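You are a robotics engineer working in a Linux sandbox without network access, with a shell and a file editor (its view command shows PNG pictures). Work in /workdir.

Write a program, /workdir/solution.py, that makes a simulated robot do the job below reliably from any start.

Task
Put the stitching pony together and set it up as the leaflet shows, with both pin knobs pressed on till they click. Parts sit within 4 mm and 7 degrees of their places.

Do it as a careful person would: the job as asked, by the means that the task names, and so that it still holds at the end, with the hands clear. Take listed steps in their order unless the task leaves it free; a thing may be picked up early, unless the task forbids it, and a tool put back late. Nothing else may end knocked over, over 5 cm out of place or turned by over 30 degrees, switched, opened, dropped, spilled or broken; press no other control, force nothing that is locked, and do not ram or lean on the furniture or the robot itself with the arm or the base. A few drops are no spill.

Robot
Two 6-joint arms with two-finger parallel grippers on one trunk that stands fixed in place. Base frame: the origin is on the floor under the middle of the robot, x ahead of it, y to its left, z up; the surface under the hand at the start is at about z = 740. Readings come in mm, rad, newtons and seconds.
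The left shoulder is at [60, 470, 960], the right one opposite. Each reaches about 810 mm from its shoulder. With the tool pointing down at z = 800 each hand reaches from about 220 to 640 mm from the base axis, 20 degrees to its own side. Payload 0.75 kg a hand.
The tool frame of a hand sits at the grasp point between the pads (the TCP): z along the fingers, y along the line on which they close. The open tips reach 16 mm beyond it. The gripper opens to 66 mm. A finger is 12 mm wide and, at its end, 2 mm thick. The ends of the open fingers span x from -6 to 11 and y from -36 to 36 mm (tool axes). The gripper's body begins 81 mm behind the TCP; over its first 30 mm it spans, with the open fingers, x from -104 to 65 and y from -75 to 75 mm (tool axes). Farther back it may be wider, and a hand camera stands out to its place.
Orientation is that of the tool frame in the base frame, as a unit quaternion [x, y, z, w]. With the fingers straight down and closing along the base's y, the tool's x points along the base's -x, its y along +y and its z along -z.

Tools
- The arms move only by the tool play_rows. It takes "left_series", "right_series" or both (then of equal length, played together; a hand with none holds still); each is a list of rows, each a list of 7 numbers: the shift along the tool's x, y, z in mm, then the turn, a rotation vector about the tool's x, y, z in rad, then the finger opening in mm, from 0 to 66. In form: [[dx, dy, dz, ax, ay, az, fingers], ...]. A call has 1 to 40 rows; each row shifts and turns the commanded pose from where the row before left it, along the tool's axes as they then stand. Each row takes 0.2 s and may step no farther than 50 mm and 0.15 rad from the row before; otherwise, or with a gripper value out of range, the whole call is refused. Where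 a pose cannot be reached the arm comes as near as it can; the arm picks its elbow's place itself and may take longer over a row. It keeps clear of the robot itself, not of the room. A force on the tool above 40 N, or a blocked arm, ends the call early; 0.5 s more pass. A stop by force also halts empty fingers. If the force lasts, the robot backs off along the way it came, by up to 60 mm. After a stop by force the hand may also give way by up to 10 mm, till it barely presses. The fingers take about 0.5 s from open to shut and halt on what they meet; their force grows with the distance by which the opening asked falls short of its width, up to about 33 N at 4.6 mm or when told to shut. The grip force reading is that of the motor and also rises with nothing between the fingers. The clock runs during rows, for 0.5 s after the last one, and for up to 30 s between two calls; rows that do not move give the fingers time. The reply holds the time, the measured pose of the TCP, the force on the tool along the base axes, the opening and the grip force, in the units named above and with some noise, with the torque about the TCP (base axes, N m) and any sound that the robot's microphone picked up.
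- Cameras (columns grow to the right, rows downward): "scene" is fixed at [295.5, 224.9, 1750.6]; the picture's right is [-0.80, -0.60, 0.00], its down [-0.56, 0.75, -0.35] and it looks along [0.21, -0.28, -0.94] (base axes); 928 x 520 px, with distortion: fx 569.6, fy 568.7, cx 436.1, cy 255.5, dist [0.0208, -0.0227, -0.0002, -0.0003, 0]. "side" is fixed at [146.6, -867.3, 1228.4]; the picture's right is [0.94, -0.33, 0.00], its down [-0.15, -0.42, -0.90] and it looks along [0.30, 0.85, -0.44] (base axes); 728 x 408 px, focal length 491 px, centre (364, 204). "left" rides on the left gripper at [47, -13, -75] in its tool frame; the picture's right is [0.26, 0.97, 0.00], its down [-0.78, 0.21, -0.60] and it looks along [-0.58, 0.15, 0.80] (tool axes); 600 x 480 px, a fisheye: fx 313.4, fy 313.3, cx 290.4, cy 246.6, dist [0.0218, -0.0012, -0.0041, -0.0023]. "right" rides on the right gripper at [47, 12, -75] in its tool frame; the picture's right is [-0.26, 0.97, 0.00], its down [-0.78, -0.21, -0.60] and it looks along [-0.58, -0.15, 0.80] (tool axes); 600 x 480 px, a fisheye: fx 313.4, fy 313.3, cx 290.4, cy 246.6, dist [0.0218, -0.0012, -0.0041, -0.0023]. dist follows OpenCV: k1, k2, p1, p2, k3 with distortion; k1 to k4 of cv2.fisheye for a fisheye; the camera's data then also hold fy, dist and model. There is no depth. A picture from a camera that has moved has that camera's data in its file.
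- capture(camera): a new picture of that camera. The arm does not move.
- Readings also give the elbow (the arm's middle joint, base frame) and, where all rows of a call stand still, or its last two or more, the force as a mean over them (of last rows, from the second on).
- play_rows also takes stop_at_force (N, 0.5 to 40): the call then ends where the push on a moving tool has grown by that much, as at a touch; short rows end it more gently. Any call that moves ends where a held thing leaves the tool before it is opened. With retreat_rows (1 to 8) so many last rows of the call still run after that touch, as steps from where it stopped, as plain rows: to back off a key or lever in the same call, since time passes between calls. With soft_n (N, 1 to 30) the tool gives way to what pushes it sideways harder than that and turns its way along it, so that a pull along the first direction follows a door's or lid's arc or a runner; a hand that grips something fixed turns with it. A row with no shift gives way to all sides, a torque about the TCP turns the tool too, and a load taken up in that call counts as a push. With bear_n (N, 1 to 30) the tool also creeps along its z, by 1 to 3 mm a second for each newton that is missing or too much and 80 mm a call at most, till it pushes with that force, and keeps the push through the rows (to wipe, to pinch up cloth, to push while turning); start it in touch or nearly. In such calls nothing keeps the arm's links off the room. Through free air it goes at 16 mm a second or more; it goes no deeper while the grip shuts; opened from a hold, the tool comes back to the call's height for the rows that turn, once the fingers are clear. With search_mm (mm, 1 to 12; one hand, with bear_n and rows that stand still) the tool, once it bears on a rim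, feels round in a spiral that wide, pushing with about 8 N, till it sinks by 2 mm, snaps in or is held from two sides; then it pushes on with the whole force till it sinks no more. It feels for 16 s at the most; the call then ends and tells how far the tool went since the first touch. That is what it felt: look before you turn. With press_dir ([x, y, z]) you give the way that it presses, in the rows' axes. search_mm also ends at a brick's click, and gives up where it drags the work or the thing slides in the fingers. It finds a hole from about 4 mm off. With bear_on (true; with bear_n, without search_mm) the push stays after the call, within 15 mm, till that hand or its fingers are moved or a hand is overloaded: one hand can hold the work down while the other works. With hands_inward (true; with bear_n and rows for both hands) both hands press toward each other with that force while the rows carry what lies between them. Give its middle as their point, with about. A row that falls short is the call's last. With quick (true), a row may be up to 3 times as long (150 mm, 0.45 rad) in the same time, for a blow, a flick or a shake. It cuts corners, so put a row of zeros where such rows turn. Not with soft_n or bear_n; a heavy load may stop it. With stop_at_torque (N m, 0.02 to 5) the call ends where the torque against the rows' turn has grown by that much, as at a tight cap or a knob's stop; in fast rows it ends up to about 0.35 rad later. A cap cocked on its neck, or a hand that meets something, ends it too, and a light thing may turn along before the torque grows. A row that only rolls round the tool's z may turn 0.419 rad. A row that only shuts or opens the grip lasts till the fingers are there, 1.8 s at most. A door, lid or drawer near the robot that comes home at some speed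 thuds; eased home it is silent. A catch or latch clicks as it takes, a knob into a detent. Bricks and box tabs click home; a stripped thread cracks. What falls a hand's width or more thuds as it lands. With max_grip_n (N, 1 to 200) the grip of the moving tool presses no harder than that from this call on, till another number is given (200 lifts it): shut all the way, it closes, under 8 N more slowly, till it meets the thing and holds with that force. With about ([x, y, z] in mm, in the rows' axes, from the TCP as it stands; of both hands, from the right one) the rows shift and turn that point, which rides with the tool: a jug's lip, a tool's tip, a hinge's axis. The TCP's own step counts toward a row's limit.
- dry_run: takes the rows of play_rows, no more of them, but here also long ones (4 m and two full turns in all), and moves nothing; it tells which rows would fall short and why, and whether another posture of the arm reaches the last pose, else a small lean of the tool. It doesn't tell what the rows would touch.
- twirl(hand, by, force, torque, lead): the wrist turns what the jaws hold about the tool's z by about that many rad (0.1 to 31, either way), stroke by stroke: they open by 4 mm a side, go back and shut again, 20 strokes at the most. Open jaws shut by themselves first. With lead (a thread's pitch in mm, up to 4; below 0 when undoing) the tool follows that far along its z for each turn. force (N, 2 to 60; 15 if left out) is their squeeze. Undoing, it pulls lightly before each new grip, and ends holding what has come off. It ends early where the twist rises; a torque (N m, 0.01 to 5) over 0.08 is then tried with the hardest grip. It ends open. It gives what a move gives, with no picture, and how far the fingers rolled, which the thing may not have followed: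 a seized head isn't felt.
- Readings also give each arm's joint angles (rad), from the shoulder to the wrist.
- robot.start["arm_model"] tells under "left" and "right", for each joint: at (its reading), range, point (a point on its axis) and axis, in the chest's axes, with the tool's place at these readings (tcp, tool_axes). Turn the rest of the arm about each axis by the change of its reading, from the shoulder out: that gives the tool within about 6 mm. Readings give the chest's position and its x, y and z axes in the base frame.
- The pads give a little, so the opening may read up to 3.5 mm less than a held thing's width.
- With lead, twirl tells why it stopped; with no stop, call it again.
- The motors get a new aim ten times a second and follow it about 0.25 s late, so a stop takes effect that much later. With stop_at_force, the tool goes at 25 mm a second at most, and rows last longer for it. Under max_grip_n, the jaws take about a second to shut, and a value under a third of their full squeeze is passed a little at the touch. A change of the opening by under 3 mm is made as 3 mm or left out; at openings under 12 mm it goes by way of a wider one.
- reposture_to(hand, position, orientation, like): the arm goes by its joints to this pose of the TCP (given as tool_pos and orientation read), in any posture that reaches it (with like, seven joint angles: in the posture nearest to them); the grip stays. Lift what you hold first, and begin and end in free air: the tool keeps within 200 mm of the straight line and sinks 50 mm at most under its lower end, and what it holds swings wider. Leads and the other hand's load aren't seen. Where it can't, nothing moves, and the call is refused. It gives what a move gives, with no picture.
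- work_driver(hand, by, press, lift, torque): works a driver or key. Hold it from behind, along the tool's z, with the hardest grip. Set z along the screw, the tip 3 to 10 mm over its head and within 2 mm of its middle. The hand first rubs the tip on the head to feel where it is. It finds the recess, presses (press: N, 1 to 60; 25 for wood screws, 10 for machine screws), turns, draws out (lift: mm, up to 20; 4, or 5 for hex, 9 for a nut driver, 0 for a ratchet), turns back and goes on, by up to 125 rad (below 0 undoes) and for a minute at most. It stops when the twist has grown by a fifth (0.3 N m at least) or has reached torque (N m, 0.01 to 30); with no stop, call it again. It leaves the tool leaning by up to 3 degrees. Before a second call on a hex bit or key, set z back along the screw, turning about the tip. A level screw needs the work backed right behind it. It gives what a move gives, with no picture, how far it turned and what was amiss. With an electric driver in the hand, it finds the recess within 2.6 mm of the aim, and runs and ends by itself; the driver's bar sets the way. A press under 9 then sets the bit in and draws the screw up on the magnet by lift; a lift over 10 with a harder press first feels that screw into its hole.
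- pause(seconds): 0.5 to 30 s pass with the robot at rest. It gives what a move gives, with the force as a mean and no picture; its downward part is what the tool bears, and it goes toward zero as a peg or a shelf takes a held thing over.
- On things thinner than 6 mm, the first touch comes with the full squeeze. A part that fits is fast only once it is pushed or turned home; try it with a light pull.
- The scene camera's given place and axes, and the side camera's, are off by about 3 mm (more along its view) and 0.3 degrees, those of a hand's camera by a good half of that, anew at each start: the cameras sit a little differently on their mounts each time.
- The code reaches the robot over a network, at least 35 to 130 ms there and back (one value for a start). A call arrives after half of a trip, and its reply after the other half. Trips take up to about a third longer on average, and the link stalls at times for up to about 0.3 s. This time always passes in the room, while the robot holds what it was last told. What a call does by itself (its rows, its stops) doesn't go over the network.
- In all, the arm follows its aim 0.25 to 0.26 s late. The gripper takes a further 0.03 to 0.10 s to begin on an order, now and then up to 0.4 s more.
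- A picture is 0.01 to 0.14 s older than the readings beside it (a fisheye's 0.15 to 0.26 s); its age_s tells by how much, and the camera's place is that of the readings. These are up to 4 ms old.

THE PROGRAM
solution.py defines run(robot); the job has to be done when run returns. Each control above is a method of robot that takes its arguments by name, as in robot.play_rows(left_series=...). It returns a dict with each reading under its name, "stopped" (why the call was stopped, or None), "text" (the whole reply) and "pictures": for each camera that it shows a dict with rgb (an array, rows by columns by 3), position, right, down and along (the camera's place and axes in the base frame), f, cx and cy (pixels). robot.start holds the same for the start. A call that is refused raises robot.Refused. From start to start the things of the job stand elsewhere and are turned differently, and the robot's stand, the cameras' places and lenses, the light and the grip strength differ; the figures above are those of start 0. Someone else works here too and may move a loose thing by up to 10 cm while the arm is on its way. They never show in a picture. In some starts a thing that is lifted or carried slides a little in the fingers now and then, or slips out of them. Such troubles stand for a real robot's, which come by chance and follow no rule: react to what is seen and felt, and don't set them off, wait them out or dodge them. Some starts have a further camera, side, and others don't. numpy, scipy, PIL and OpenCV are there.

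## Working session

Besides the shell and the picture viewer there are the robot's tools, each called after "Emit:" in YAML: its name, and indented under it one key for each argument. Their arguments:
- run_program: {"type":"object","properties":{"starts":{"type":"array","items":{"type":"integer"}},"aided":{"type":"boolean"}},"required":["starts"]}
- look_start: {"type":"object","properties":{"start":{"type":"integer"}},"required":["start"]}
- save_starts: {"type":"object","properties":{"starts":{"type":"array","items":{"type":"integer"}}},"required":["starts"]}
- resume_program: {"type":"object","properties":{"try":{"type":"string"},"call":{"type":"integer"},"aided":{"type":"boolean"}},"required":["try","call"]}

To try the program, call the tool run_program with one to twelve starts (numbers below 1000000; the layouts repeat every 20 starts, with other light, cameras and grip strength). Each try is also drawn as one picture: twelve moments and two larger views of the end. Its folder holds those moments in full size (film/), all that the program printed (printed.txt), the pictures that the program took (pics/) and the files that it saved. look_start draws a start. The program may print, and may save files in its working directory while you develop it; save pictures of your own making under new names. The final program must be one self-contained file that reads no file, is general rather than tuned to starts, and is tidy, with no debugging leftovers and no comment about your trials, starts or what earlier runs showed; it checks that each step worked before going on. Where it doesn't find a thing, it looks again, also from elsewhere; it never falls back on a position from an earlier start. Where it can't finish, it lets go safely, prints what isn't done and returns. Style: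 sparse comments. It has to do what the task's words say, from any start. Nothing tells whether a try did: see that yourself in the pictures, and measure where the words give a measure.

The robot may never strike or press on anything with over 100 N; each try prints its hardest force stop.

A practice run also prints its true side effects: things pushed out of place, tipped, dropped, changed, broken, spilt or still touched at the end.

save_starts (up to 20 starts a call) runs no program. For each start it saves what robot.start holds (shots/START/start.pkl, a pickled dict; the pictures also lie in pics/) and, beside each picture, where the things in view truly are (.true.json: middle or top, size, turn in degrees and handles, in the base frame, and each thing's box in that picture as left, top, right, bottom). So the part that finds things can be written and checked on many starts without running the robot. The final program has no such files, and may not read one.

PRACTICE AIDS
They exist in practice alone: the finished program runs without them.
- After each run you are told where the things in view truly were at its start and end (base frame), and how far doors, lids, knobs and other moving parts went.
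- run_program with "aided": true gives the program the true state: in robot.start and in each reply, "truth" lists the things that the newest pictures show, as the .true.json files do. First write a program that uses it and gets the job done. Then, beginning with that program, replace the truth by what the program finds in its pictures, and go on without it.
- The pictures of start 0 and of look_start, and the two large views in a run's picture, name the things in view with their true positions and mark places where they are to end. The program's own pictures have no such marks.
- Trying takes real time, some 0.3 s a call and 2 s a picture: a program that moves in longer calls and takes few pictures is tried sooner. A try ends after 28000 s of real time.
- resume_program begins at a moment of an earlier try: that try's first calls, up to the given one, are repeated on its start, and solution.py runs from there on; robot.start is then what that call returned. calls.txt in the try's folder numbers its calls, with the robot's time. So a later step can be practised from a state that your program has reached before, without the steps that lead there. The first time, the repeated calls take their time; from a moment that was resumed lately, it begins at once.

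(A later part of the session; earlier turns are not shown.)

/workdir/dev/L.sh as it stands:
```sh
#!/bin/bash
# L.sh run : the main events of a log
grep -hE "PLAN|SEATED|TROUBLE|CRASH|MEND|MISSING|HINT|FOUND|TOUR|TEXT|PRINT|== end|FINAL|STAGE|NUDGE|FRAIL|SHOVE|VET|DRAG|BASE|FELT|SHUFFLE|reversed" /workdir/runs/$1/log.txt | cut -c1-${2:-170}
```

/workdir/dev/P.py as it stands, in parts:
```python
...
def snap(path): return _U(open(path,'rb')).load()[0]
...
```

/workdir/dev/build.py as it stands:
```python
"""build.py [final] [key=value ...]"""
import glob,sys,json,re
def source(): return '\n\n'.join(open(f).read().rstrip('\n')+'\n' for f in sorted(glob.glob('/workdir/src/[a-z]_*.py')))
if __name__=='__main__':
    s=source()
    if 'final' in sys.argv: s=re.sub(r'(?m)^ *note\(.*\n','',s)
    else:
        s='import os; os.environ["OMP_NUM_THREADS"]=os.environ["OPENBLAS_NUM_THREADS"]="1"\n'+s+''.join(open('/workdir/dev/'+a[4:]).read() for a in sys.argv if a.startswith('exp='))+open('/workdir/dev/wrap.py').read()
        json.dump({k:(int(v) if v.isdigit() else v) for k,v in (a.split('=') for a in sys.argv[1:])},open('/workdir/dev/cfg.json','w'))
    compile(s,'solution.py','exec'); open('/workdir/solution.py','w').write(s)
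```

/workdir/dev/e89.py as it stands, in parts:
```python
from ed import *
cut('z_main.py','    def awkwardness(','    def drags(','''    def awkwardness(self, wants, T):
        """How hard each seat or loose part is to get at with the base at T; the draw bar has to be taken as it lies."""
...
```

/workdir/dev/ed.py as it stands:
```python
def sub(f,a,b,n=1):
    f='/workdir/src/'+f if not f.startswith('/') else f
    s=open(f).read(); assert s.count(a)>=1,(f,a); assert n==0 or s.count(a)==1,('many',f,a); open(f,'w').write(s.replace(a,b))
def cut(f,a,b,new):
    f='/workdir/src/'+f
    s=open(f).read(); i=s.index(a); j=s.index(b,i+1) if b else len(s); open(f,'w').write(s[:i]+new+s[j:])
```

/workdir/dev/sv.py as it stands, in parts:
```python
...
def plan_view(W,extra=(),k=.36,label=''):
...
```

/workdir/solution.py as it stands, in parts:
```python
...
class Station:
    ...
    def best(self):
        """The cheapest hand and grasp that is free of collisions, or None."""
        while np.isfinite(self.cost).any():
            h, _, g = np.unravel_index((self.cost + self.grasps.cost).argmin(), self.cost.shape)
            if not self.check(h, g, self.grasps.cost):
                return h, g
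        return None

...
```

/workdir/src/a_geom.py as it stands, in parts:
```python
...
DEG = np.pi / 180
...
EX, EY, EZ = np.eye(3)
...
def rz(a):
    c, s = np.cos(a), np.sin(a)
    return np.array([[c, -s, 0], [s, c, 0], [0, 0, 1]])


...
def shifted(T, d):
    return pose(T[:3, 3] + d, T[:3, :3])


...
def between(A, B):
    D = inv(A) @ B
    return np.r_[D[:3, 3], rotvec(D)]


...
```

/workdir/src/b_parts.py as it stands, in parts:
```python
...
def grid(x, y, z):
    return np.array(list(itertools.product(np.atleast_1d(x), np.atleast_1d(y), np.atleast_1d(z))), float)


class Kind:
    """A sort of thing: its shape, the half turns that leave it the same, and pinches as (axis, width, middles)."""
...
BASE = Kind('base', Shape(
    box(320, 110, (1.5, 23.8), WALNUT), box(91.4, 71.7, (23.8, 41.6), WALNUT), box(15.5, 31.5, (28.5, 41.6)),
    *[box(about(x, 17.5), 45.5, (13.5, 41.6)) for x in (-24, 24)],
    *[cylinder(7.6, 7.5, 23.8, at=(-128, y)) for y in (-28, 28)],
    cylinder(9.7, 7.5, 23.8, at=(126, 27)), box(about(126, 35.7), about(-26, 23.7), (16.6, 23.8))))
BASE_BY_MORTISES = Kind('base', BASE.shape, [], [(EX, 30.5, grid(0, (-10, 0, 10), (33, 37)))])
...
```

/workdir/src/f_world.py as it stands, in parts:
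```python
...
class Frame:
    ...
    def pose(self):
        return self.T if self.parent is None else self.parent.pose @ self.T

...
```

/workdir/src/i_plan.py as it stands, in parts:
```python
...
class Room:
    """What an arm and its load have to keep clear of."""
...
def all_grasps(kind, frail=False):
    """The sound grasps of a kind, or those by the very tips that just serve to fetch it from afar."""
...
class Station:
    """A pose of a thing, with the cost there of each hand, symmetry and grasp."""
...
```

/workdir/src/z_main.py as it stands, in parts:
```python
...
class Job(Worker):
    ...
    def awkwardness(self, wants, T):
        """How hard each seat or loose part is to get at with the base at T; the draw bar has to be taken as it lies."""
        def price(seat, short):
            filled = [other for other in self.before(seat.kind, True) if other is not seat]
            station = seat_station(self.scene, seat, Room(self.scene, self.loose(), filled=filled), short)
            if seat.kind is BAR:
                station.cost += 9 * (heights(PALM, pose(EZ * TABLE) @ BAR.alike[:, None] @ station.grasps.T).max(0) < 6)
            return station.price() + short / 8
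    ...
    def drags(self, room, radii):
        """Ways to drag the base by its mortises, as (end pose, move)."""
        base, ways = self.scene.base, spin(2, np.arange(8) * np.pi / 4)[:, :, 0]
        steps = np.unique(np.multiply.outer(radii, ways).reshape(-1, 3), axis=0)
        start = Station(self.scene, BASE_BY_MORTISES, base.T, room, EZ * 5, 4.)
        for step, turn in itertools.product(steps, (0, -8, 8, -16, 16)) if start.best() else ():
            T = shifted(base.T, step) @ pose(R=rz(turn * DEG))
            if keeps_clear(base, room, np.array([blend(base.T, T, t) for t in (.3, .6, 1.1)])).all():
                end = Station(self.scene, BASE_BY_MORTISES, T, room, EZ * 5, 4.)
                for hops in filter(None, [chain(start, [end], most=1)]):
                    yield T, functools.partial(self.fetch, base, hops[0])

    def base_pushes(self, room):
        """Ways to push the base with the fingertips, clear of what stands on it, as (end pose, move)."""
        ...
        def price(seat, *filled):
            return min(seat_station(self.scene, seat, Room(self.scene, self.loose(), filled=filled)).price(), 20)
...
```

```bash
cd /workdir; cp dev/final_052.py.txt solution.py; cd dev; ./L.sh 054_start157 190 | grep -v reversed | head -60; cd ..; awk 'NR<=260' runs/053_start157/calls.txt | awk '{printf "%s:%s:%s ", $1,$2,substr($4,1,4)} END {print ""}'; ls runs/053_start157/pics | head -120 | tr '\n' ' '
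```

```text
36/16   BASE [0.1 0.8 2.2 1.1 1.5 20.0 2.8 0.5 0.3 0.0 0.1 0.0 0.8 0.8 0.7 1.7]
36/16 DRAG [-14.1 -14.1 0.0] -8.00 [0.1 1.0 2.7 1.1 1.7 2.1 3.2 0.5 0.3 0.0 0.1 0.0 0.8 0.8 0.3 1.6]
52/21   DRAGGED [2.0 9.4 -0.1] [9.2 -7.6 -8.2]
53/21   DRAGGED [0.2 2.6 -0.0] [-8.7 9.8 2.3]
62/25   BASE [0.1 0.8 2.3 1.1 1.6 4.5 2.9 0.5 0.3 0.0 0.1 0.0 0.8 0.8 0.3 1.6]
62/25   VET spacer [739.9 361.0 781.0] inf inf
62/25   FRAIL spacer False inf
62/25 STAGE jaw (left left) 9.77 [520.1 448.1 747.9]
96/36   VET cover [761.6 -291.3 751.3] inf inf
96/36   FRAIL cover False inf
96/36   FRAIL cover True inf
96/36 STAGE blue reel (right left) 9.07 [412.4 45.2 740.0]
133/47   VET cover [761.6 -291.3 751.3] inf inf
133/47   FRAIL cover False inf
133/47   FRAIL cover True 6.60
133/47   SHUFFLE cover False
166/58 PLAN spacer (left) 4.47 grasp [0.0 14.2 69.0] [0.0 -0.7 -0.7] 31.00 0
224/74   SEATED spacer True [0.4 0.1 0.5] [-0.1 0.0 0.4 -0.1 0.1 0.5]
226/76 PLAN jaw (left) 5.07 grasp [16.9 0.0 134.4] [-0.9 0.0 -0.4] 43.80 0
289/92   SEATED jaw True [0.2 0.5 0.5] [-0.4 -0.0 0.2 -0.0 -0.1 -0.5]
291/94 PLAN jaw (left) 4.97 grasp [-10.6 0.0 111.4] [0.7 0.0 -0.7] 43.80 0
353/110   SEATED jaw True [-0.5 0.6 0.8] [1.1 0.3 -0.6 -0.2 -0.7 0.4]
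355/112 PLAN cover (right left left) 17.73 grasp [-5.7 0.0 24.7] [0.6 -0.0 -0.8] 50.50 0
392/123 PLAN cover (left left) 11.78 grasp [0.0 -3.0 24.0] [0.0 -0.0 -1.0] 18.00 0
428/134 PLAN cover (left) 6.66 grasp [11.7 -0.0 26.7] [-0.8 0.0 -0.6] 50.50 0
483/150   SEATED cover True [-0.2 0.7 0.9] [-1.1 -0.4 0.2 0.4 0.5 -0.3]
485/152 PLAN cover (right left left) 17.39 grasp [-0.0 -17.4 29.9] [0.0 0.5 -0.9] 18.00 0
519/163 PLAN cover (left left) 10.88 grasp [0.0 3.0 24.0] [0.0 0.0 -1.0] 18.00 0
554/174 PLAN cover (left) 6.02 grasp [14.6 -0.0 23.4] [-0.7 0.0 -0.7] 50.50 0
607/190   SEATED cover True [0.6 1.0 1.0] [-1.3 -0.1 0.2 0.0 -0.1 -0.8]
609/192 PLAN draw bar (right) 12.43 grasp [80.6 0.0 16.4] [-0.7 0.0 -0.7] 33.60 20
684/208   SEATED draw bar True [21.0 0.5 1.3] [20.9 0.1 0.5 0.5 1.2 0.2]
692/212 MEND draw bar 20.85 0.53 1.27
694/212   SHOVE draw bar right 20.85 0.48
712/214   SHOVED draw bar [-0.0 0.5 1.3]
719/215 PRINT Not done: washer, wedge, reel pin, reel pin, blue reel, gold reel, knob, knob, needle case, beeswax
719/215 == end cpu 112.19 t 954.40
1:0.8:repo 2:1.6:repo 3:5.3:play 4:8.5:play 5:8.6:capt 6:8.7:capt 7:12.7:play 8:12.7:capt 9:15.3:play 10:15.4:capt 11:19.6:play 12:19.7:capt 13:24.3:play 14:24.4:capt 15:29.6:play 16:29.6:capt 17:33.8:play 18:33.9:capt 19:36.7:play 20:37.5:repo 21:41.5:play 22:41.5:capt 23:44.1:play 24:44.2:capt 25:48.4:play 26:48.5:capt 27:53.1:play 28:53.1:capt 29:58.3:play 30:58.4:capt 31:62.6:play 32:62.7:capt 33:65.7:play 34:66.5:repo 35:89.0:capt 36:89.1:capt 37:119.2:play 38:119.2:capt 39:121.5:play 40:125.7:play 41:126.5:repo 42:126.5:capt 43:126.6:capt 44:131.2:play 45:131.2:capt 46:135.8:play 47:135.8:capt 48:141.4:play 49:142.2:repo 50:146.9:play 51:146.9:capt 52:147.4:capt 53:147.5:capt 54:168.3:play 55:169.1:repo 56:174.8:play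 57:174.8:capt 58:179.4:play 59:179.5:capt 60:180.8:play 61:181.8:paus 62:181.9:capt 63:183.1:play 64:184.1:paus 65:184.2:capt 66:185.4:play 67:185.6:capt 68:187.0:play 69:188.4:play 70:189.4:paus 71:189.5:capt 72:198.3:play 73:200.1:play 74:200.1:capt 75:201.8:play 76:201.8:capt 77:203.1:play 78:204.1:play 79:204.9:play 80:205.8:play 81:206.6:play 82:207.9:play 83:209.9:play 84:211.0:paus 85:211.0:capt 86:211.3:capt 87:211.4:capt 88:216.6:play 89:217.4:repo 90:221.7:play 91:221.7:capt 92:224.0:play 93:224.0:capt 94:225.3:play 95:226.3:paus 96:226.4:capt 97:227.2:play 98:228.0:play 99:229.1:play 100:229.9:play 101:230.7:play 102:231.4:play 103:232.5:paus 104:232.6:capt 105:234.3:play 106:234.3:capt 107:235.8:play 108:237.1:play 109:238.2:paus 110:238.3:capt 111:241.6:play 112:241.7:capt 113:243.3:play 114:243.4:capt 115:244.8:play 116:245.7:play 117:246.5:play 118:247.5:play 119:248.3:play 120:250.3:play 121:252.3:play 122:253.3:paus 123:253.4:capt 124:253.7:capt 125:253.8:capt 126:259.3:play 127:259.3:capt 128:262.6:play 129:262.7:capt 130:263.9:play 131:264.9:paus 132:265.0:capt 133:266.2:play 134:267.0:play 135:268.1:paus 136:268.1:capt 137:269.3:play 138:269.4:capt 139:270.8:play 140:272.2:play 141:273.3:paus 142:273.3:capt 143:280.3:play 144:280.3:capt 145:282.0:play 146:282.0:capt 147:283.4:play 148:284.4:play 149:285.4:play 150:286.4:play 151:287.2:play 152:288.8:play 153:290.8:play 154:291.9:paus 155:291.9:capt 156:292.0:capt 157:292.1:capt 158:298.6:play 159:299.4:repo 160:304.1:play 161:304.1:capt 162:306.2:play 163:306.3:capt 164:307.5:play 165:308.6:paus 166:308.6:capt 167:309.4:play 168:310.6:play 169:311.7:paus 170:311.7:capt 171:312.9:play 172:313.0:capt 173:314.4:play 174:315.8:play 175:316.9:paus 176:316.9:capt 177:324.1:play 178:324.2:capt 179:325.8:play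 180:325.9:capt 181:331.2:play 182:331.3:capt 183:331.4:capt 184:332.2:play 185:333.3:paus 186:333.3:capt 187:333.4:capt 188:334.2:play 189:335.0:play 190:335.8:play 191:336.6:play 192:337.3:play 193:338.3:play 194:339.1:play 195:340.1:play 196:341.0:play 197:342.1:play 198:342.9:play 199:343.8:play 200:345.0:play 201:346.4:play 202:347.8:play 203:349.1:play 204:350.2:paus 205:350.2:capt 206:350.4:capt 207:351.2:play 208:352.4:play 209:354.4:play 210:355.4:paus 211:355.5:capt 212:355.6:capt 213:355.7:capt 214:355.8:capt 215:361.5:play 216:362.3:repo 217:367.1:play 218:367.1:capt 219:370.0:play 220:370.1:capt 221:371.3:play 222:372.4:paus 223:372.5:capt 224:373.3:play 225:374.4:play 226:375.5:paus 227:375.6:capt 228:376.9:play 229:377.0:capt 230:378.4:play 231:379.8:play 232:380.9:paus 233:380.9:capt 234:385.8:play 235:386.6:repo 236:387.4:repo 237:389.3:play 238:390.4:paus 239:390.5:capt 240:390.6:capt 241:394.0:play 242:394.8:repo 243:394.8:capt 244:394.9:capt 245:399.0:play 246:399.0:capt 247:403.1:play 248:403.2:capt 249:407.8:play 250:408.6:repo 251:414.6:play 252:414.6:capt 253:422.0:play 254:422.8:repo 255:426.4:play 256:426.5:capt 257:426.9:capt 258:427.1:capt 259:434.4:play 260:434.5:capt 
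000_left.json 000_left.png 000_right.json 000_right.png 000_scene.json 000_scene.png 000_side.json 000_side.png 006_scene.json 006_scene.png 007_side.json 007_side.png 009_left.json 009_left.png 012_left.json 012_left.png 014_left.json 014_left.png 017_left.json 017_left.png 020_left.json 020_left.png 022_left.json 022_left.png 027_right.json 027_right.png 030_right.json 030_right.png 032_right.json 032_right.png 035_right.json 035_right.png 038_right.json 038_right.png 040_right.json 040_right.png 044_scene.json 044_scene.png 045_side.json 045_side.png 048_left.json 048_left.png 053_scene.json 053_scene.png 054_side.json 054_side.png 056_left.json 056_left.png 059_left.json 059_left.png 064_right.json 064_right.png 065_scene.json 065_scene.png 066_side.json 066_side.png 071_left.json 071_left.png 074_left.json 074_left.png 077_left.json 077_left.png 080_left.json 080_left.png 082_left.json 082_left.png 087_left.json 087_left.png 091_left.json 091_left.png 093_left.json 093_left.png 1001_left.json 1001_left.png 1003_left.json 1003_left.png 1007_right.json 1007_right.png 1010_scene.json 1010_scene.png 1011_side.json 1011_side.png 1013_left.json 1013_left.png 1015_left.json 1015_left.png 1017_left.json 1017_left.png 1019_left.json 1019_left.png 1021_left.json 1021_left.png 1023_left.json 1023_left.png 1027_right.json 1027_right.png 1029_right.json 1029_right.png 1031_right.json 1031_right.png 1033_right.json 1033_right.png 1035_right.json 1035_right.png 1037_right.json 1037_right.png 103_left.json 103_left.png 1040_scene.json 1040_scene.png 1041_side.json 1041_side.png 1042_scene.json 1042_scene.png 1043_side.json 1043_side.png 1045_left.json 1045_left.png 1047_left.json 1047_left.png 
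```

```bash
cd /workdir; python3 - <<'E'
import cv2,numpy as np,json
d='runs/053_start157/pics/'
ims=[]
for n in ('044_scene','048_left','053_scene','065_scene'):
    im=cv2.imread(d+n+'.png')
    if 'scene' in n: im=cv2.resize(im[80:400,170:570],(600,480))
    cv2.putText(im,n,(5,25),0,.8,(0,255,255),2); ims.append(im)
cv2.imwrite('v/a.png',np.vstack([np.hstack(ims[:2]),np.hstack(ims[2:])]))
E
ls runs/054_start157/*.pkl | xargs -n1 basename | tr '\n' ' '; sed -n 30,75p runs/054_start157/log.txt | cut -c1-170
```

```text
shots.pkl snap0.pkl snap131.pkl snap164.pkl snap224.pkl snap289.pkl snap34.pkl snap353.pkl snap390.pkl snap426.pkl snap483.pkl snap517.pkl snap552.pkl snap60.pkl snap607.pkl snap684.pkl snap716.pkl snap94.pkl 31/13 travel right miss [1.3 0.2 2.5 2.9 0.3 2.0]
32/14   way right 1 24 1 1
33/14 travel right miss [-2.1 1.9 -4.5 1.8 0.7 -2.1]
34/14 == advance cpu 22.28 t 67.20
36/16   BASE [0.1 0.8 2.2 1.1 1.5 20.0 2.8 0.5 0.3 0.0 0.1 0.0 0.8 0.8 0.7 1.7]
36/16 DRAG [-14.1 -14.1 0.0] -8.00 [0.1 1.0 2.7 1.1 1.7 2.1 3.2 0.5 0.3 0.0 0.1 0.0 0.8 0.8 0.3 1.6]
36/16   way left 1 24 1 1
37/16 travel left miss [-2.8 1.4 -4.7 0.2 1.2 -7.9]
38/17     look left base (True 0.00 0.88 478 0.99) [0.0 -0.0 -0.0 -0.0 0.0 0.0]
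38/17   way left 1 24 2 1
39/17 travel left miss [-0.6 -0.8 1.8 8.4 -2.1 -8.0]
40/18     look left base (True 0.00 0.80 393 1.38) [0.0 0.0 -0.0 0.0 -0.0 -0.0]
43/19     look left base (True 0.00 0.83 341 0.54) [-0.0 0.0 0.0 0.0 0.0 -0.0]
43/19   settle 0 [-2.7 -0.3 2.2] 0.17 [-3.4 -10.4 11.9 -2.2 1.3 0.1]
44/19   settle 0 [0.9 -0.1 2.4] 0.11 [1.6 -3.0 -3.6 -8.9 1.8 10.8]
45/19   settle 1 [1.8 -0.2 2.4] 0.50 [1.6 -2.6 0.6 8.8 -4.9 -5.5]
46/19   settle 2 [1.6 -0.1 2.5] 0.38 [1.5 -2.7 -0.5 5.0 -2.7 -3.0]
47/19   settle 3 [1.6 -0.1 2.5] 0.38 [1.3 -2.6 -0.6 5.6 -2.2 -2.9]
49/20     look left base (True 0.00 0.86 198 0.49) [-0.0 0.0 -0.0 -0.0 -0.0 -0.0]
50/20   gripped 31.00 30.50
51/21     look left base (True 0.95 0.81 191 0.24) [-0.1 0.1 -0.1 -0.0 0.1 -0.0]
52/21   DRAGGED [2.0 9.4 -0.1] [9.2 -7.6 -8.2]
53/21   DRAGGED [0.2 2.6 -0.0] [-8.7 9.8 2.3]
55/22     look left base (True 0.95 0.82 194 2.51) [0.1 0.8 0.1 1.1 -0.1 0.8]
55/22   lifted 31.40 [-2.2 0.0 -0.7 0.5 0.7 0.5]
55/22 == advance cpu 46.74 t 132.90
60/23     look left base (True 0.00 0.82 393 0.25) [0.1 0.3 0.0 -0.0 0.0 0.4]
60/23 == advance cpu 46.99 t 137.90
62/25   BASE [0.1 0.8 2.3 1.1 1.6 4.5 2.9 0.5 0.3 0.0 0.1 0.0 0.8 0.8 0.3 1.6]
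62/25   VET spacer [739.9 361.0 781.0] inf inf
62/25   FRAIL spacer False inf
62/25 STAGE jaw (left left) 9.77 [520.1 448.1 747.9]
62/25   way left 1 24 3 1
63/25 travel left miss [-0.7 3.1 2.0 -8.3 2.5 3.1]
64/26     look left base (True 0.00 0.96 74 0.66) [0.1 -0.0 0.0 -0.0 0.0 -0.0]
64/26     look left jaw (True 0.00 0.85 182 0.86) [0.6 -0.1 -0.1 0.0 -0.0 -0.2]
64/26   way left 1 24 1 1
65/26 travel left miss [-1.4 -1.9 -2.5 -9.0 14.4 5.0]
66/27     look left base None [0.0 0.0 0.0 0.0 0.0 0.0]
66/27     look left jaw (True 0.00 0.87 158 0.91) [0.1 0.0 0.0 -0.0 -0.1 -0.0]
69/28     look left jaw (True 0.00 0.86 158 0.67) [0.1 0.0 -0.0 -0.0 -0.0 -0.0]
69/28   settle 0 [-0.4 0.2 1.1] 0.37 [2.2 -0.2 -0.5 -5.2 5.0 3.8]
70/28   settle 0 [-0.3 -1.7 0.3] 0.43 [-1.4 3.4 -5.4 -4.0 6.7 0.8]
71/28   settle 1 [0.5 -1.1 0.9] 0.20 [-1.1 1.4 -4.3 -2.9 2.8 -1.2]
72/28   settle 2 [0.8 -1.0 1.7] 0.22 [-0.9 -0.1 -4.1 -3.3 2.1 -1.5]
73/28   settle 3 [0.3 -0.1 0.8] 0.15 [0.4 0.1 -1.9 -2.0 1.5 -1.5]
```

View /workdir/v/a.png

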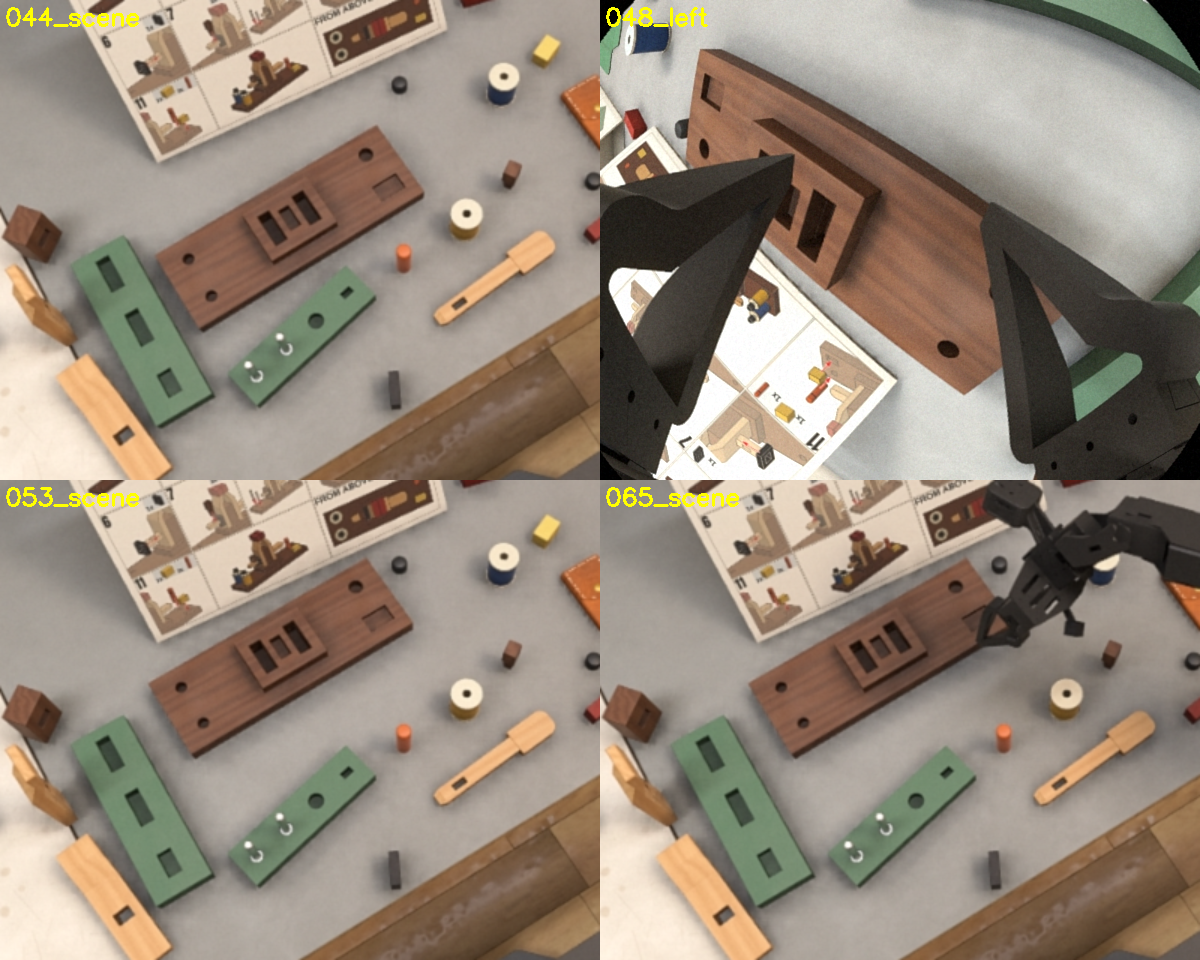

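```bash
cd /workdir/dev; cat > t49.py <<'E'
from sv import *
import sys,time
job=snap('/workdir/runs/054_start157/snap34.pkl')
W=job.scene; print(W.base.T[:3,3])
W.base.T=shifted(W.base.T,np.array([64,-23,0.]))@pose(R=rz(-1*DEG))
room=Room(W,[W.base])
print(job.awkwardness(job.seats,W.base.T))
st=Station(W,BASE_BY_MORTISES,W.base.T,room,EZ*5,4.); print('grasps',np.isfinite(st.cost).sum(),st.price())
for ways in (job.drags(room,(0,20,40)),job.drags(room,(70,100)),job.base_pushes(room)):
    print([(tuple(np.round(T[:2,3]-W.base.T[:2,3]).astype(int).tolist()),round(between(W.base.T,T)[5]/DEG),round(job.awkwardness(job.seats,T).sum())) for T,_ in ways])
for dx in (0,-20,-40,-60): print(dx,[round(job.awkwardness(job.seats,shifted(W.base.T,np.array([dx,dy,0.]))).sum()) for dy in (-40,0,40)])
cv2.imwrite('../v/a.png',plan_view(W,k=.8))
E
time python3 t49.py; grep -n -A8 "BASE_BY_MORTISES =" ../src/b_parts.py; grep -n -B1 -A12 "^BASE =" ../src/b_parts.py; grep -n -A6 "^LEAFLET" ../src/b_parts.py
```

```text
[601.27  88.60 740.10]
[ 0.61 20.00 20.00 20.00 20.00 20.00 20.00 20.00  0.68  0.31  0.38  0.03  0.83  0.83  2.40  3.16]
grasps 0 inf
[]
[]
[((10, 1), -8, 167), ((36, 19), -4, 187), ((12, 4), -15, 169), ((1, 29), -2, 183), ((26, -7), -4, 187), ((20, 8), 2, 184), ((2, -21), 2, 167), ((17, -17), 0, 187)]
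0 [167, 149, 183]
-20 [146, 146, 130]
-40 [131, 57, 55]
-60 [28, 35, 34]
84:BASE_BY_MORTISES = Kind('base', BASE.shape, [], [(EX, 30.5, grid(0, (-10, 0, 10), (33, 37)))])
85-SPACER = Kind('spacer', Shape(
86-    box(31, 43.8, (12, 81.8), WALNUT), box(13.6, 29.7, (.2, 12), WALNUT), box(31, 22, about(48, 16.1))),
87-    [EZ], [(EY, 43.8, grid((-7, 0, 7), 0, (30, 48, 68))), (EX, 31, grid(0, (-10, 0, 10), (26, 69)))], leans=True)
88-JAW = Kind('jaw', Shape(
89-    jaw_section((-8, .6), (8, .6), (8, 112), (-8, 112)), jaw_section((8, 112), (-8, 112), (9, 142), (19.7, 142)),
90-    jaw_section((9, 142), (19.7, 142), (9, 167.3), (19.7, 167.3)), box(16, 21.9, about(64, 16))),
91-    [], [(EY, 43.8, np.vstack([grid(0, 0, (20, 45, 65, 85, 105)), [(7, 0, 127), (14.3, 0, 150)]])),
92-         (EX, 16, grid(0, (-12, 0, 12), (20, 42, 86, 102))), (EX, 10.7, grid(14.3, (-12, 0, 12), 155))], leans=True)
78-
79:BASE = Kind('base', Shape(
80-    box(320, 110, (1.5, 23.8), WALNUT), box(91.4, 71.7, (23.8, 41.6), WALNUT), box(15.5, 31.5, (28.5, 41.6)),
81-    *[box(about(x, 17.5), 45.5, (13.5, 41.6)) for x in (-24, 24)],
82-    *[cylinder(7.6, 7.5, 23.8, at=(-128, y)) for y in (-28, 28)],
83-    cylinder(9.7, 7.5, 23.8, at=(126, 27)), box(about(126, 35.7), about(-26, 23.7), (16.6, 23.8))))
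84-BASE_BY_MORTISES = Kind('base', BASE.shape, [], [(EX, 30.5, grid(0, (-10, 0, 10), (33, 37)))])
85-SPACER = Kind('spacer', Shape(
86-    box(31, 43.8, (12, 81.8), WALNUT), box(13.6, 29.7, (.2, 12), WALNUT), box(31, 22, about(48, 16.1))),
87-    [EZ], [(EY, 43.8, grid((-7, 0, 7), 0, (30, 48, 68))), (EX, 31, grid(0, (-10, 0, 10), (26, 69)))], leans=True)
88-JAW = Kind('jaw', Shape(
89-    jaw_section((-8, .6), (8, .6), (8, 112), (-8, 112)), jaw_section((8, 112), (-8, 112), (9, 142), (19.7, 142)),
90-    jaw_section((9, 142), (19.7, 142), (9, 167.3), (19.7, 167.3)), box(16, 21.9, about(64, 16))),
91-    [], [(EY, 43.8, np.vstack([grid(0, 0, (20, 45, 65, 85, 105)), [(7, 0, 127), (14.3, 0, 150)]])),
122:LEAFLET = Kind('leaflet', Shape(stack([(3, (0, 4), 420), (263, (147, 151), 420)], CREAM), step=4))
123-
124-
125-class Seat:
126-    """Where a part goes in its holder: it comes in over the travel against out, guided by its host, locked by its key."""
127-
128-    def __init__(self, holder, kind, T, travel, host=None, out=EZ, force=9., straddle=0., shorts=()):
real	0m52.471s
user	0m51.732s
sys	0m0.420s
```

View /workdir/v/a.png

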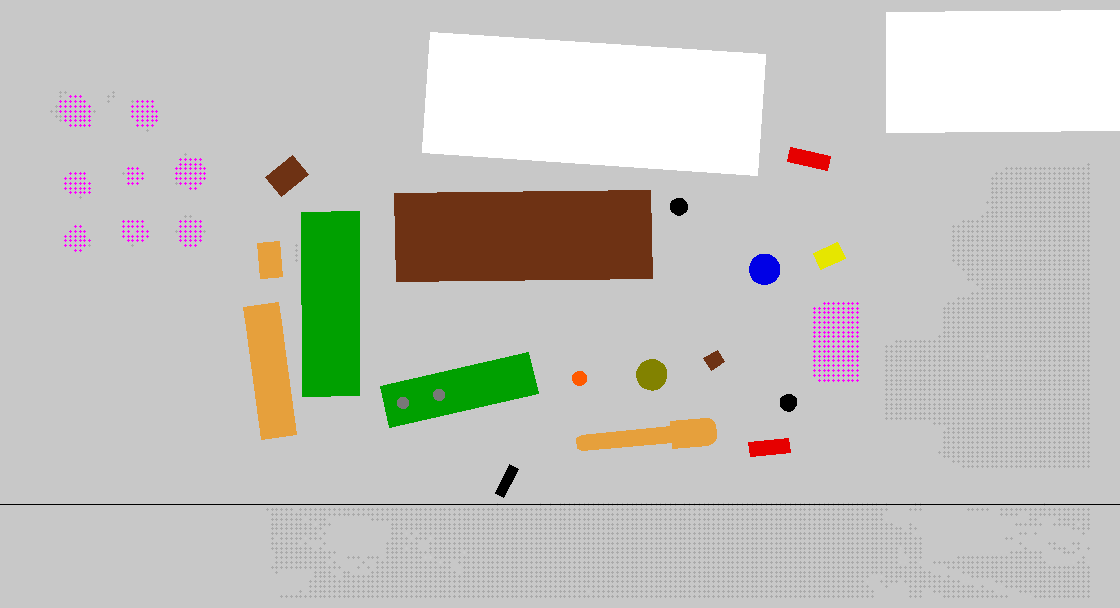

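```bash
cd /workdir/dev; sed -n 1,62p ../src/b_parts.py; cat > t50.py <<'E'
from sv import *
import sys,time
job=snap('/workdir/runs/054_start157/snap34.pkl')
W=job.scene; T0=W.base.T
opts={'now':[(EX,30.5,grid(0,(-10,0,10),(33,37)))],
 'endwall':[(EX,13,grid((-39.2,39.2),(-12,-6,0,6,12),(33,37)))],
 'sidewall':[(EY,13.1,grid((-24,24),(-29.3,29.3),(35,38)))],
 'pocket':[(EY,17.2,grid((120,126,132),-46.4,(21.5,22.5,23))),(EX,16.2,grid(151.9,(-29,-26,-23),(21.5,22.5,23)))]}
for name,p in opts.items():
    K=Kind('base',BASE.shape,[],p); print(name,len(all_grasps(K).T))
    for dy in (-70,-23,20):
        row=[]
        for dx in (20,40,50,64,80,100):
            W.base.T=shifted(T0,np.array([dx,dy,0.]))@pose(R=rz(-1*DEG))
            row.append('%.1f'%Station(W,K,W.base.T,Room(W,[W.base]),EZ*5,4.).price())
        print('  ',dy,row)
E
time python3 t50.py
```

```text
# ---------------------------------------------------------------- the kit

WALNUT, BEECH, RED, BLACK, STEEL, CREAM, BLUE, GOLD, ORANGE, YELLOW, GREEN, BENCH = range(12)

# Clouds of (r, b, g) = log of (red/green, blue/green, green) against the bench: mean, spread, slopes r:g, b:g, b:r.
COLOURS = {
    WALNUT: [((.32, -.23, -1.14), (.07, .04, .24), (-.01, .00, -.88)),
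             ((.27, -.15, -.53), (.04, .03, .13), (-.10, -.01, -.84))],
    BEECH: [((.27, -.37, -.50), (.05, .05, .25), (-.05, -.02, -1.11)),
            ((.22, -.30, .07), (.03, .04, .10), (-.07, .02, -.68)),
            ((.12, -.26, .09), (.07, .04, .09), (-.02, .00, -.31))],
    RED: [((.79, -.12, -1.48), (.12, .04, .19), (-.07, .03, -.23)),
          ((.77, -.08, -.80), (.09, .03, .12), (-.41, .01, -.27))],
    BLACK: [((.05, -.03, -1.44), (.04, .04, .22), (-.07, .02, -.35)),
            ((.02, .01, -.80), (.03, .03, .23), (-.05, .02, -.37))],
    CREAM: [((.00, -.04, .31), (.05, .04, .10), (.10, -.19, -.83))],
    BLUE: [((-.22, .34, -1.15), (.08, .04, .15), (.03, -.09, -.68))],
    GOLD: [((.27, -.91, -.63), (.03, .16, .14), (.06, -.09, -4.04))],
    ORANGE: [((.62, -.48, -.84), (.07, .06, .18), (.10, -.07, -1.58)),
             ((.49, -.38, -.24), (.10, .09, .13), (-.41, .19, -.77))],
    YELLOW: [((.19, -.64, -.41), (.03, .06, .21), (-.03, -.14, -1.25)),
             ((.06, -.45, .25), (.08, .07, .10), (.00, -.16, -1.40))],
    GREEN: [((-.19, -.19, -.73), (.06, .06, .28), (.07, .06, .49)),
            ((-.21, -.16, -.19), (.04, .03, .09), (.01, .00, .33))],
    BENCH: [((.01, -.01, -.48), (.06, .04, .23), (.06, -.06, -.88)),
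            ((.00, .00, -.04), (.02, .02, .11), (.01, -.02, -.19))],
}


def about(middle, width):
    return middle - width / 2, middle + width / 2


def grid(x, y, z):
    return np.array(list(itertools.product(np.atleast_1d(x), np.atleast_1d(y), np.atleast_1d(z))), float)


class Kind:
    """A sort of thing: its shape, the half turns that leave it the same, and pinches as (axis, width, middles)."""

    def __init__(self, name, shape, halves=(), pinches=(), turned=False, leans=False):
        self.name, self.shape, self.pinches, self.turned, self.leans = name, shape, pinches, turned, leans
        self.fixture = not pinches
        turns = [np.eye(3)] + [rot(axis * np.pi) for axis in halves]
        self.alike = np.array([self.about_middle(R) for R in turns])
        if turned:
            self.alike = np.array([S @ pose(R=rz(a)) for S in self.alike for a in np.arange(24) * np.pi / 12])
        self.mats = np.unique(shape.face_mat)
        self.rests = []
        for T in [pose(-shape.centre * [1, 1, 0])] + shape.rests():
            if all((S[:3, :3] @ T[2, :3]) @ U[2, :3] < .985 for U in self.rests for S in self.alike):
                self.rests.append(T)

    def about_middle(self, R):
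        return pose(self.shape.middle - R @ self.shape.middle, R)

    def apart(self, A, B):
        """Distance and angle between two poses, allowing for the symmetries."""
        D = inv(A) @ B @ self.alike
        cosine = D[:, 2, 2] if self.turned else (np.trace(D[:, :3, :3], axis1=1, axis2=2) - 1) / 2
        return norm(apply(A, self.shape.middle) - apply(B, self.shape.middle)), np.arccos(np.clip(cosine.max(), -1, 1))

now 220
   -70 ['inf', 'inf', 'inf', 'inf', 'inf', 'inf']
   -23 ['0.8', '2.1', 'inf', 'inf', 'inf', 'inf']
   20 ['0.2', '0.4', '0.6', '1.0', 'inf', 'inf']
endwall 440
   -70 ['1.3', 'inf', 'inf', 'inf', 'inf', 'inf']
   -23 ['0.6', '0.8', '1.0', '1.4', 'inf', 'inf']
   20 ['0.6', '0.6', '0.6', '0.7', '0.9', '1.5']
sidewall 40
   -70 ['inf', 'inf', 'inf', 'inf', 'inf', 'inf']
   -23 ['inf', 'inf', 'inf', 'inf', 'inf', 'inf']
   20 ['inf', 'inf', 'inf', 'inf', 'inf', 'inf']
pocket 134
   -70 ['5.1', '6.1', '6.3', '6.7', 'inf', 'inf']
   -23 ['6.2', '7.1', 'inf', 'inf', 'inf', 'inf']
   20 ['7.1', 'inf', 'inf', 'inf', 'inf', 'inf']
real	0m4.166s
user	0m3.336s
sys	0m0.757s
```

```bash
cd /workdir/dev; cat > e90.py <<'E'
from ed import *
sub('b_parts.py','''BASE_BY_MORTISES = Kind('base', BASE.shape, [], [(EX, 30.5, grid(0, (-10, 0, 10), (33, 37)))])
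''','''BASE_BY_MORTISES = Kind('base', BASE.shape, [], [(EX, 30.5, grid(0, (-10, 0, 10), (33, 37)))])
BASE_BY_WALL = Kind('base', BASE.shape, [], [(EX, 13, grid((-39.2, 39.2), (-12, -6, 0, 6, 12), (33, 37)))])
''')
sub('z_main.py','''"""Ways to drag the base by its mortises, as (end pose, move)."""''','''"""Ways to drag the base by its mortises or, from afar, by a wall of the plinth, as (end pose, move)."""''')
sub('z_main.py','''        start = Station(self.scene, BASE_BY_MORTISES, base.T, room, EZ * 5, 4.)
''','''        start = Station(self.scene, BASE_BY_MORTISES, base.T, room, EZ * 5, 4.)
        if not start.best():
            start = Station(self.scene, BASE_BY_WALL, base.T, room, EZ * 5, 4.)
''')
sub('z_main.py','end = Station(self.scene, BASE_BY_MORTISES, T,','end = Station(self.scene, start.kind, T,')
E
PYTHONPATH=. python3 e90.py; python3 build.py seats=1 calls=500 resume=/workdir/runs/054_start157/snap34.pkl
```

```text
(no output)
```

Emit:
resume_program:
  try: "053_start157"
  call: 41

```text
start 157: the program ran to its end; ended at 957 s after 376 calls; force stops 0; side effects: none; picture: runs/055_start157/film.png
truly, at the start (base frame, mm): stitching pony base middle [601.0, 87.0, 761.0], turned -88.0 degrees; spacer block middle [740.0, 359.0, 781.0], turned 40.0 degrees; pony jaw middle [497.0, 381.0, 754.0], turned 155.0 degrees; leather jaw cover middle [399.0, -243.0, 751.0], turned 7.0 degrees; pony jaw middle [634.0, 380.0, 824.0], turned 95.0 degrees; leather jaw cover middle [760.0, -293.0, 751.0], turned 167.0 degrees; draw bar middle [412.0, -89.0, 747.0], turned -85.0 degrees; leather washer middle [358.0, 87.0, 757.0], turned -117.0 degrees; wedge middle [508.0, -174.0, 768.0], turned 32.0 degrees; reel pin middle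 [456.0, 215.0, 785.0], turned -77.0 degrees; thread reel middle [490.0, -96.0, 764.0], turned -168.0 degrees; reel pin middle [466.0, 170.0, 785.0], turned -77.0 degrees; thread reel middle [621.0, -237.0, 764.0], turned 145.0 degrees; needle case middle [486.0, -5.0, 771.0], turned -88.0 degrees; beeswax block middle [638.0, -318.0, 752.0], turned -66.0 degrees; pin knob middle [455.0, -267.0, 749.0], turned -173.0 degrees
truly, at the end (base frame, mm): stitching pony base middle [589.0, 45.0, 761.0], turned -96.0 degrees; spacer block middle [712.0, 58.0, 755.0], turned -77.0 degrees; pony jaw middle [497.0, 381.0, 754.0], turned 155.0 degrees; leather jaw cover middle [399.0, -243.0, 751.0], turned 7.0 degrees; pony jaw middle [469.0, 520.0, 762.0], turned -140.0 degrees; leather jaw cover middle [519.0, -239.0, 749.0], turned 128.0 degrees; draw bar middle [412.0, -89.0, 747.0], turned -85.0 degrees; leather washer middle [358.0, 87.0, 757.0], turned -117.0 degrees; wedge middle [508.0, -174.0, 768.0], turned 32.0 degrees; reel pin middle [456.0, 215.0, 785.0], turned -77.0 degrees; thread reel middle [489.0, -96.0, 764.0], turned -168.0 degrees; reel pin middle [466.0, 170.0, 785.0], turned -77.0 degrees; thread reel middle [435.0, 41.0, 764.0], turned -167.0 degrees; needle case middle [486.0, -5.0, 771.0], turned -88.0 degrees; beeswax block middle [638.0, -318.0, 752.0], turned -66.0 degrees; pin knob middle [455.0, -267.0, 749.0], turned -173.0 degrees
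```

```bash
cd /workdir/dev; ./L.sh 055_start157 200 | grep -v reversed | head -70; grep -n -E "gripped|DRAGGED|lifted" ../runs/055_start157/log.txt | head
```

```text
36/16   BASE [0.1 0.8 2.2 1.1 1.5 20.0 2.8 0.5 0.3 0.0 0.1 0.0 0.8 0.8 0.7 1.7]
36/16 DRAG [-14.1 -14.1 0.0] -8.00 [0.1 1.0 2.7 1.1 1.7 2.1 3.2 0.5 0.3 0.0 0.1 0.0 0.8 0.8 0.3 1.6]
38/17 TROUBLE the base has moved
43/19 HINT base True 0.93 [665.9 65.2 761.6]
51/22 FOUND base True 0.87 [666.2 65.4 761.6] [-0.0 0.0 1.0]
53/24 MISSING beeswax (nan 0.22)
55/25   BASE [0.7 20.0 20.0 20.0 20.0 20.0 20.0 20.0 0.7 0.3 0.3 0.0 0.8 0.8 20.0 2.2]
55/25 DRAG [-40.0 0.0 0.0] 8.00 [0.5 0.9 2.4 1.1 1.6 20.0 2.9 0.5 0.3 0.1 0.1 0.0 0.8 0.8 1.4 1.6]
55/25 DRAG [-70.0 0.0 0.0] -8.00 [0.1 1.5 4.5 1.4 2.7 2.3 3.6 0.9 0.3 0.1 0.1 0.0 0.8 0.8 0.3 1.6]
72/30   DRAGGED [2.7 10.8 -0.7] [9.4 -6.5 -8.2]
73/30   DRAGGED [-2.3 -1.9 -0.3] [-6.9 7.2 -0.9]
82/34   BASE [0.1 1.4 4.5 1.4 2.6 2.4 3.5 0.9 0.3 0.1 0.1 0.0 0.8 0.8 0.3 1.5]
82/34   VET spacer [739.9 361.0 781.0] inf inf
82/34   FRAIL spacer False inf
82/34 STAGE jaw (left left) 10.36 [515.7 453.4 761.9]
114/45   VET cover [761.6 -291.3 751.3] inf inf
114/45   FRAIL cover False inf
114/45   FRAIL cover True inf
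114/45 STAGE blue reel (right left) 9.28 [432.8 38.8 740.0]
154/56   VET cover [761.6 -291.3 751.3] inf inf
154/56   FRAIL cover False inf
154/56   FRAIL cover True 6.71
154/56   SHUFFLE cover False
187/67 PLAN spacer (left) 4.47 grasp [0.0 14.2 68.4] [0.0 -0.8 -0.6] 31.00 0
206/73   TEXT stopped in row 36 (left hand): the held thing left the tool; the commanded pose is now the measured one ()
208/73 TROUBLE stopped in row 36 (left hand): the held thing left the tool; the commanded pose is now the measured one
216/77 HINT spacer True 0.90 [724.0 137.0 755.5]
224/80 FOUND spacer True 0.88 [724.1 137.0 755.5] [-1.0 0.0 0.0]
224/80   VET spacer [724.1 137.0 755.5] inf inf
224/80   FRAIL spacer False inf
224/80   FRAIL spacer True inf
228/81 NUDGE spacer left [724.4 137.3 755.5] [-17.6 -39.2 0.0] [0.6 -0.3 -0.7] 772.08 31.08 3 [715.6 98.3 755.5] 16.65
234/83   NUDGED True [-1.1 3.0 0.1] 0.89
236/85   VET spacer [714.5 101.3 755.5] inf inf
236/85   FRAIL spacer False inf
236/85   FRAIL spacer True inf
238/86 NUDGE spacer left [714.5 101.2 755.5] [-23.9 -49.8 0.0] [0.6 -0.4 -0.7] 771.20 18.89 3 [708.2 58.8 755.5] 37.58
246/88   NUDGED True [5.1 0.7 -0.1] 17.08
248/90   VET spacer [713.2 59.6 755.4] inf inf
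248/90   FRAIL spacer False inf
248/90   FRAIL spacer True inf
250/91   BASE [0.1 1.4 4.5 1.4 2.6 2.3 3.6 0.9 0.3 0.1 0.1 0.0 0.8 0.8 0.3 1.5 20.0]
250/91 DRAG [-13.1 -63.5 0.0] 1.61 [0.3 1.8 1.0 1.7 1.1 0.8 4.1 1.1 0.3 0.2 0.1 0.0 0.8 0.8 0.1 1.3 20.0]
260/94   NUDGED True [7.7 28.2 -0.2] 2.73
262/96   BASE [0.2 5.7 1.3 2.3 1.2 1.0 3.9 1.6 0.3 0.2 0.1 0.0 0.8 0.8 0.2 1.4]
262/96   VET spacer [713.3 59.4 755.3] inf inf
262/96   FRAIL spacer False inf
262/96   FRAIL spacer True inf
264/97   BASE [0.2 5.7 1.3 2.3 1.2 1.0 3.6 1.5 0.3 0.2 0.1 0.0 0.8 0.8 0.2 1.4 20.0]
264/97 DRAG [0.0 20.0 0.0] 0.00 [0.1 1.7 1.8 1.6 1.6 1.3 3.9 1.1 0.3 0.2 0.1 0.0 0.8 0.8 0.2 1.5 20.0]
281/102   DRAGGED [-9.2 -7.3 -0.1] [8.7 -11.2 -7.5]
282/102   DRAGGED [5.3 6.0 4.5] [0.9 -0.6 -6.6]
283/102   DRAGGED [1.3 0.4 5.3] [0.1 0.5 -7.0]
292/106   BASE [0.1 1.6 2.1 1.5 1.9 1.5 3.8 1.0 0.3 0.2 0.1 0.0 0.8 0.8 0.2 1.5]
292/106   VET spacer [713.1 59.7 755.4] inf inf
292/106   FRAIL spacer False inf
292/106   FRAIL spacer True inf
294/107   BASE [0.1 1.6 2.0 1.5 1.9 1.5 3.7 1.0 0.3 0.2 0.1 0.0 0.8 0.8 0.2 1.5 20.0]
294/107   FRAIL spacer False inf
294/107   FRAIL spacer True inf
296/108   BASE [0.1 1.6 2.0 1.5 1.9 1.5 3.8 1.0 0.3 0.2 0.1 0.0 0.8 0.8 0.2 1.5 20.0]
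296/108 DRAG [-8.9 -21.8 0.0] 1.21 [0.2 1.3 1.2 1.3 1.2 1.0 3.4 0.8 0.3 0.2 0.1 0.0 0.8 0.8 0.2 1.3 20.0]
303/110   NUDGED True [7.3 19.5 0.1] 1.05
305/112   FRAIL spacer False inf
305/112   FRAIL spacer True inf
307/113 TROUBLE no way to place the spacer
315/117 HINT spacer True 0.85 [712.9 59.8 755.5]
323/120 FOUND spacer True 0.87 [712.9 59.6 755.5] [-1.0 0.0 0.0]
323/120   FRAIL spacer False inf
323/120   FRAIL spacer True inf
44:70/29   gripped 13.50 13
46:72/30   DRAGGED [2.7 10.8 -0.7] [9.4 -6.5 -8.2]
47:73/30   DRAGGED [-2.3 -1.9 -0.3] [-6.9 7.2 -0.9]
49:75/31   lifted 13.50 [1.0 0.0 -0.3 0.1 0.7 0.2]
70:94/38   gripped 15.20 16.00
75:99/40   lifted 15.20 [0.2 0.3 1.0 0.7 -0.3 0.3]
116:134/49   gripped 37.00 37
121:139/51   lifted 37.00 [1.4 -0.0 1.8 0.0 0.1 0.3]
157:167/60   gripped 50.20 50.50
162:172/62   lifted 50.20 [-0.2 0.1 -0.4 0.4 0.9 0.1]
```

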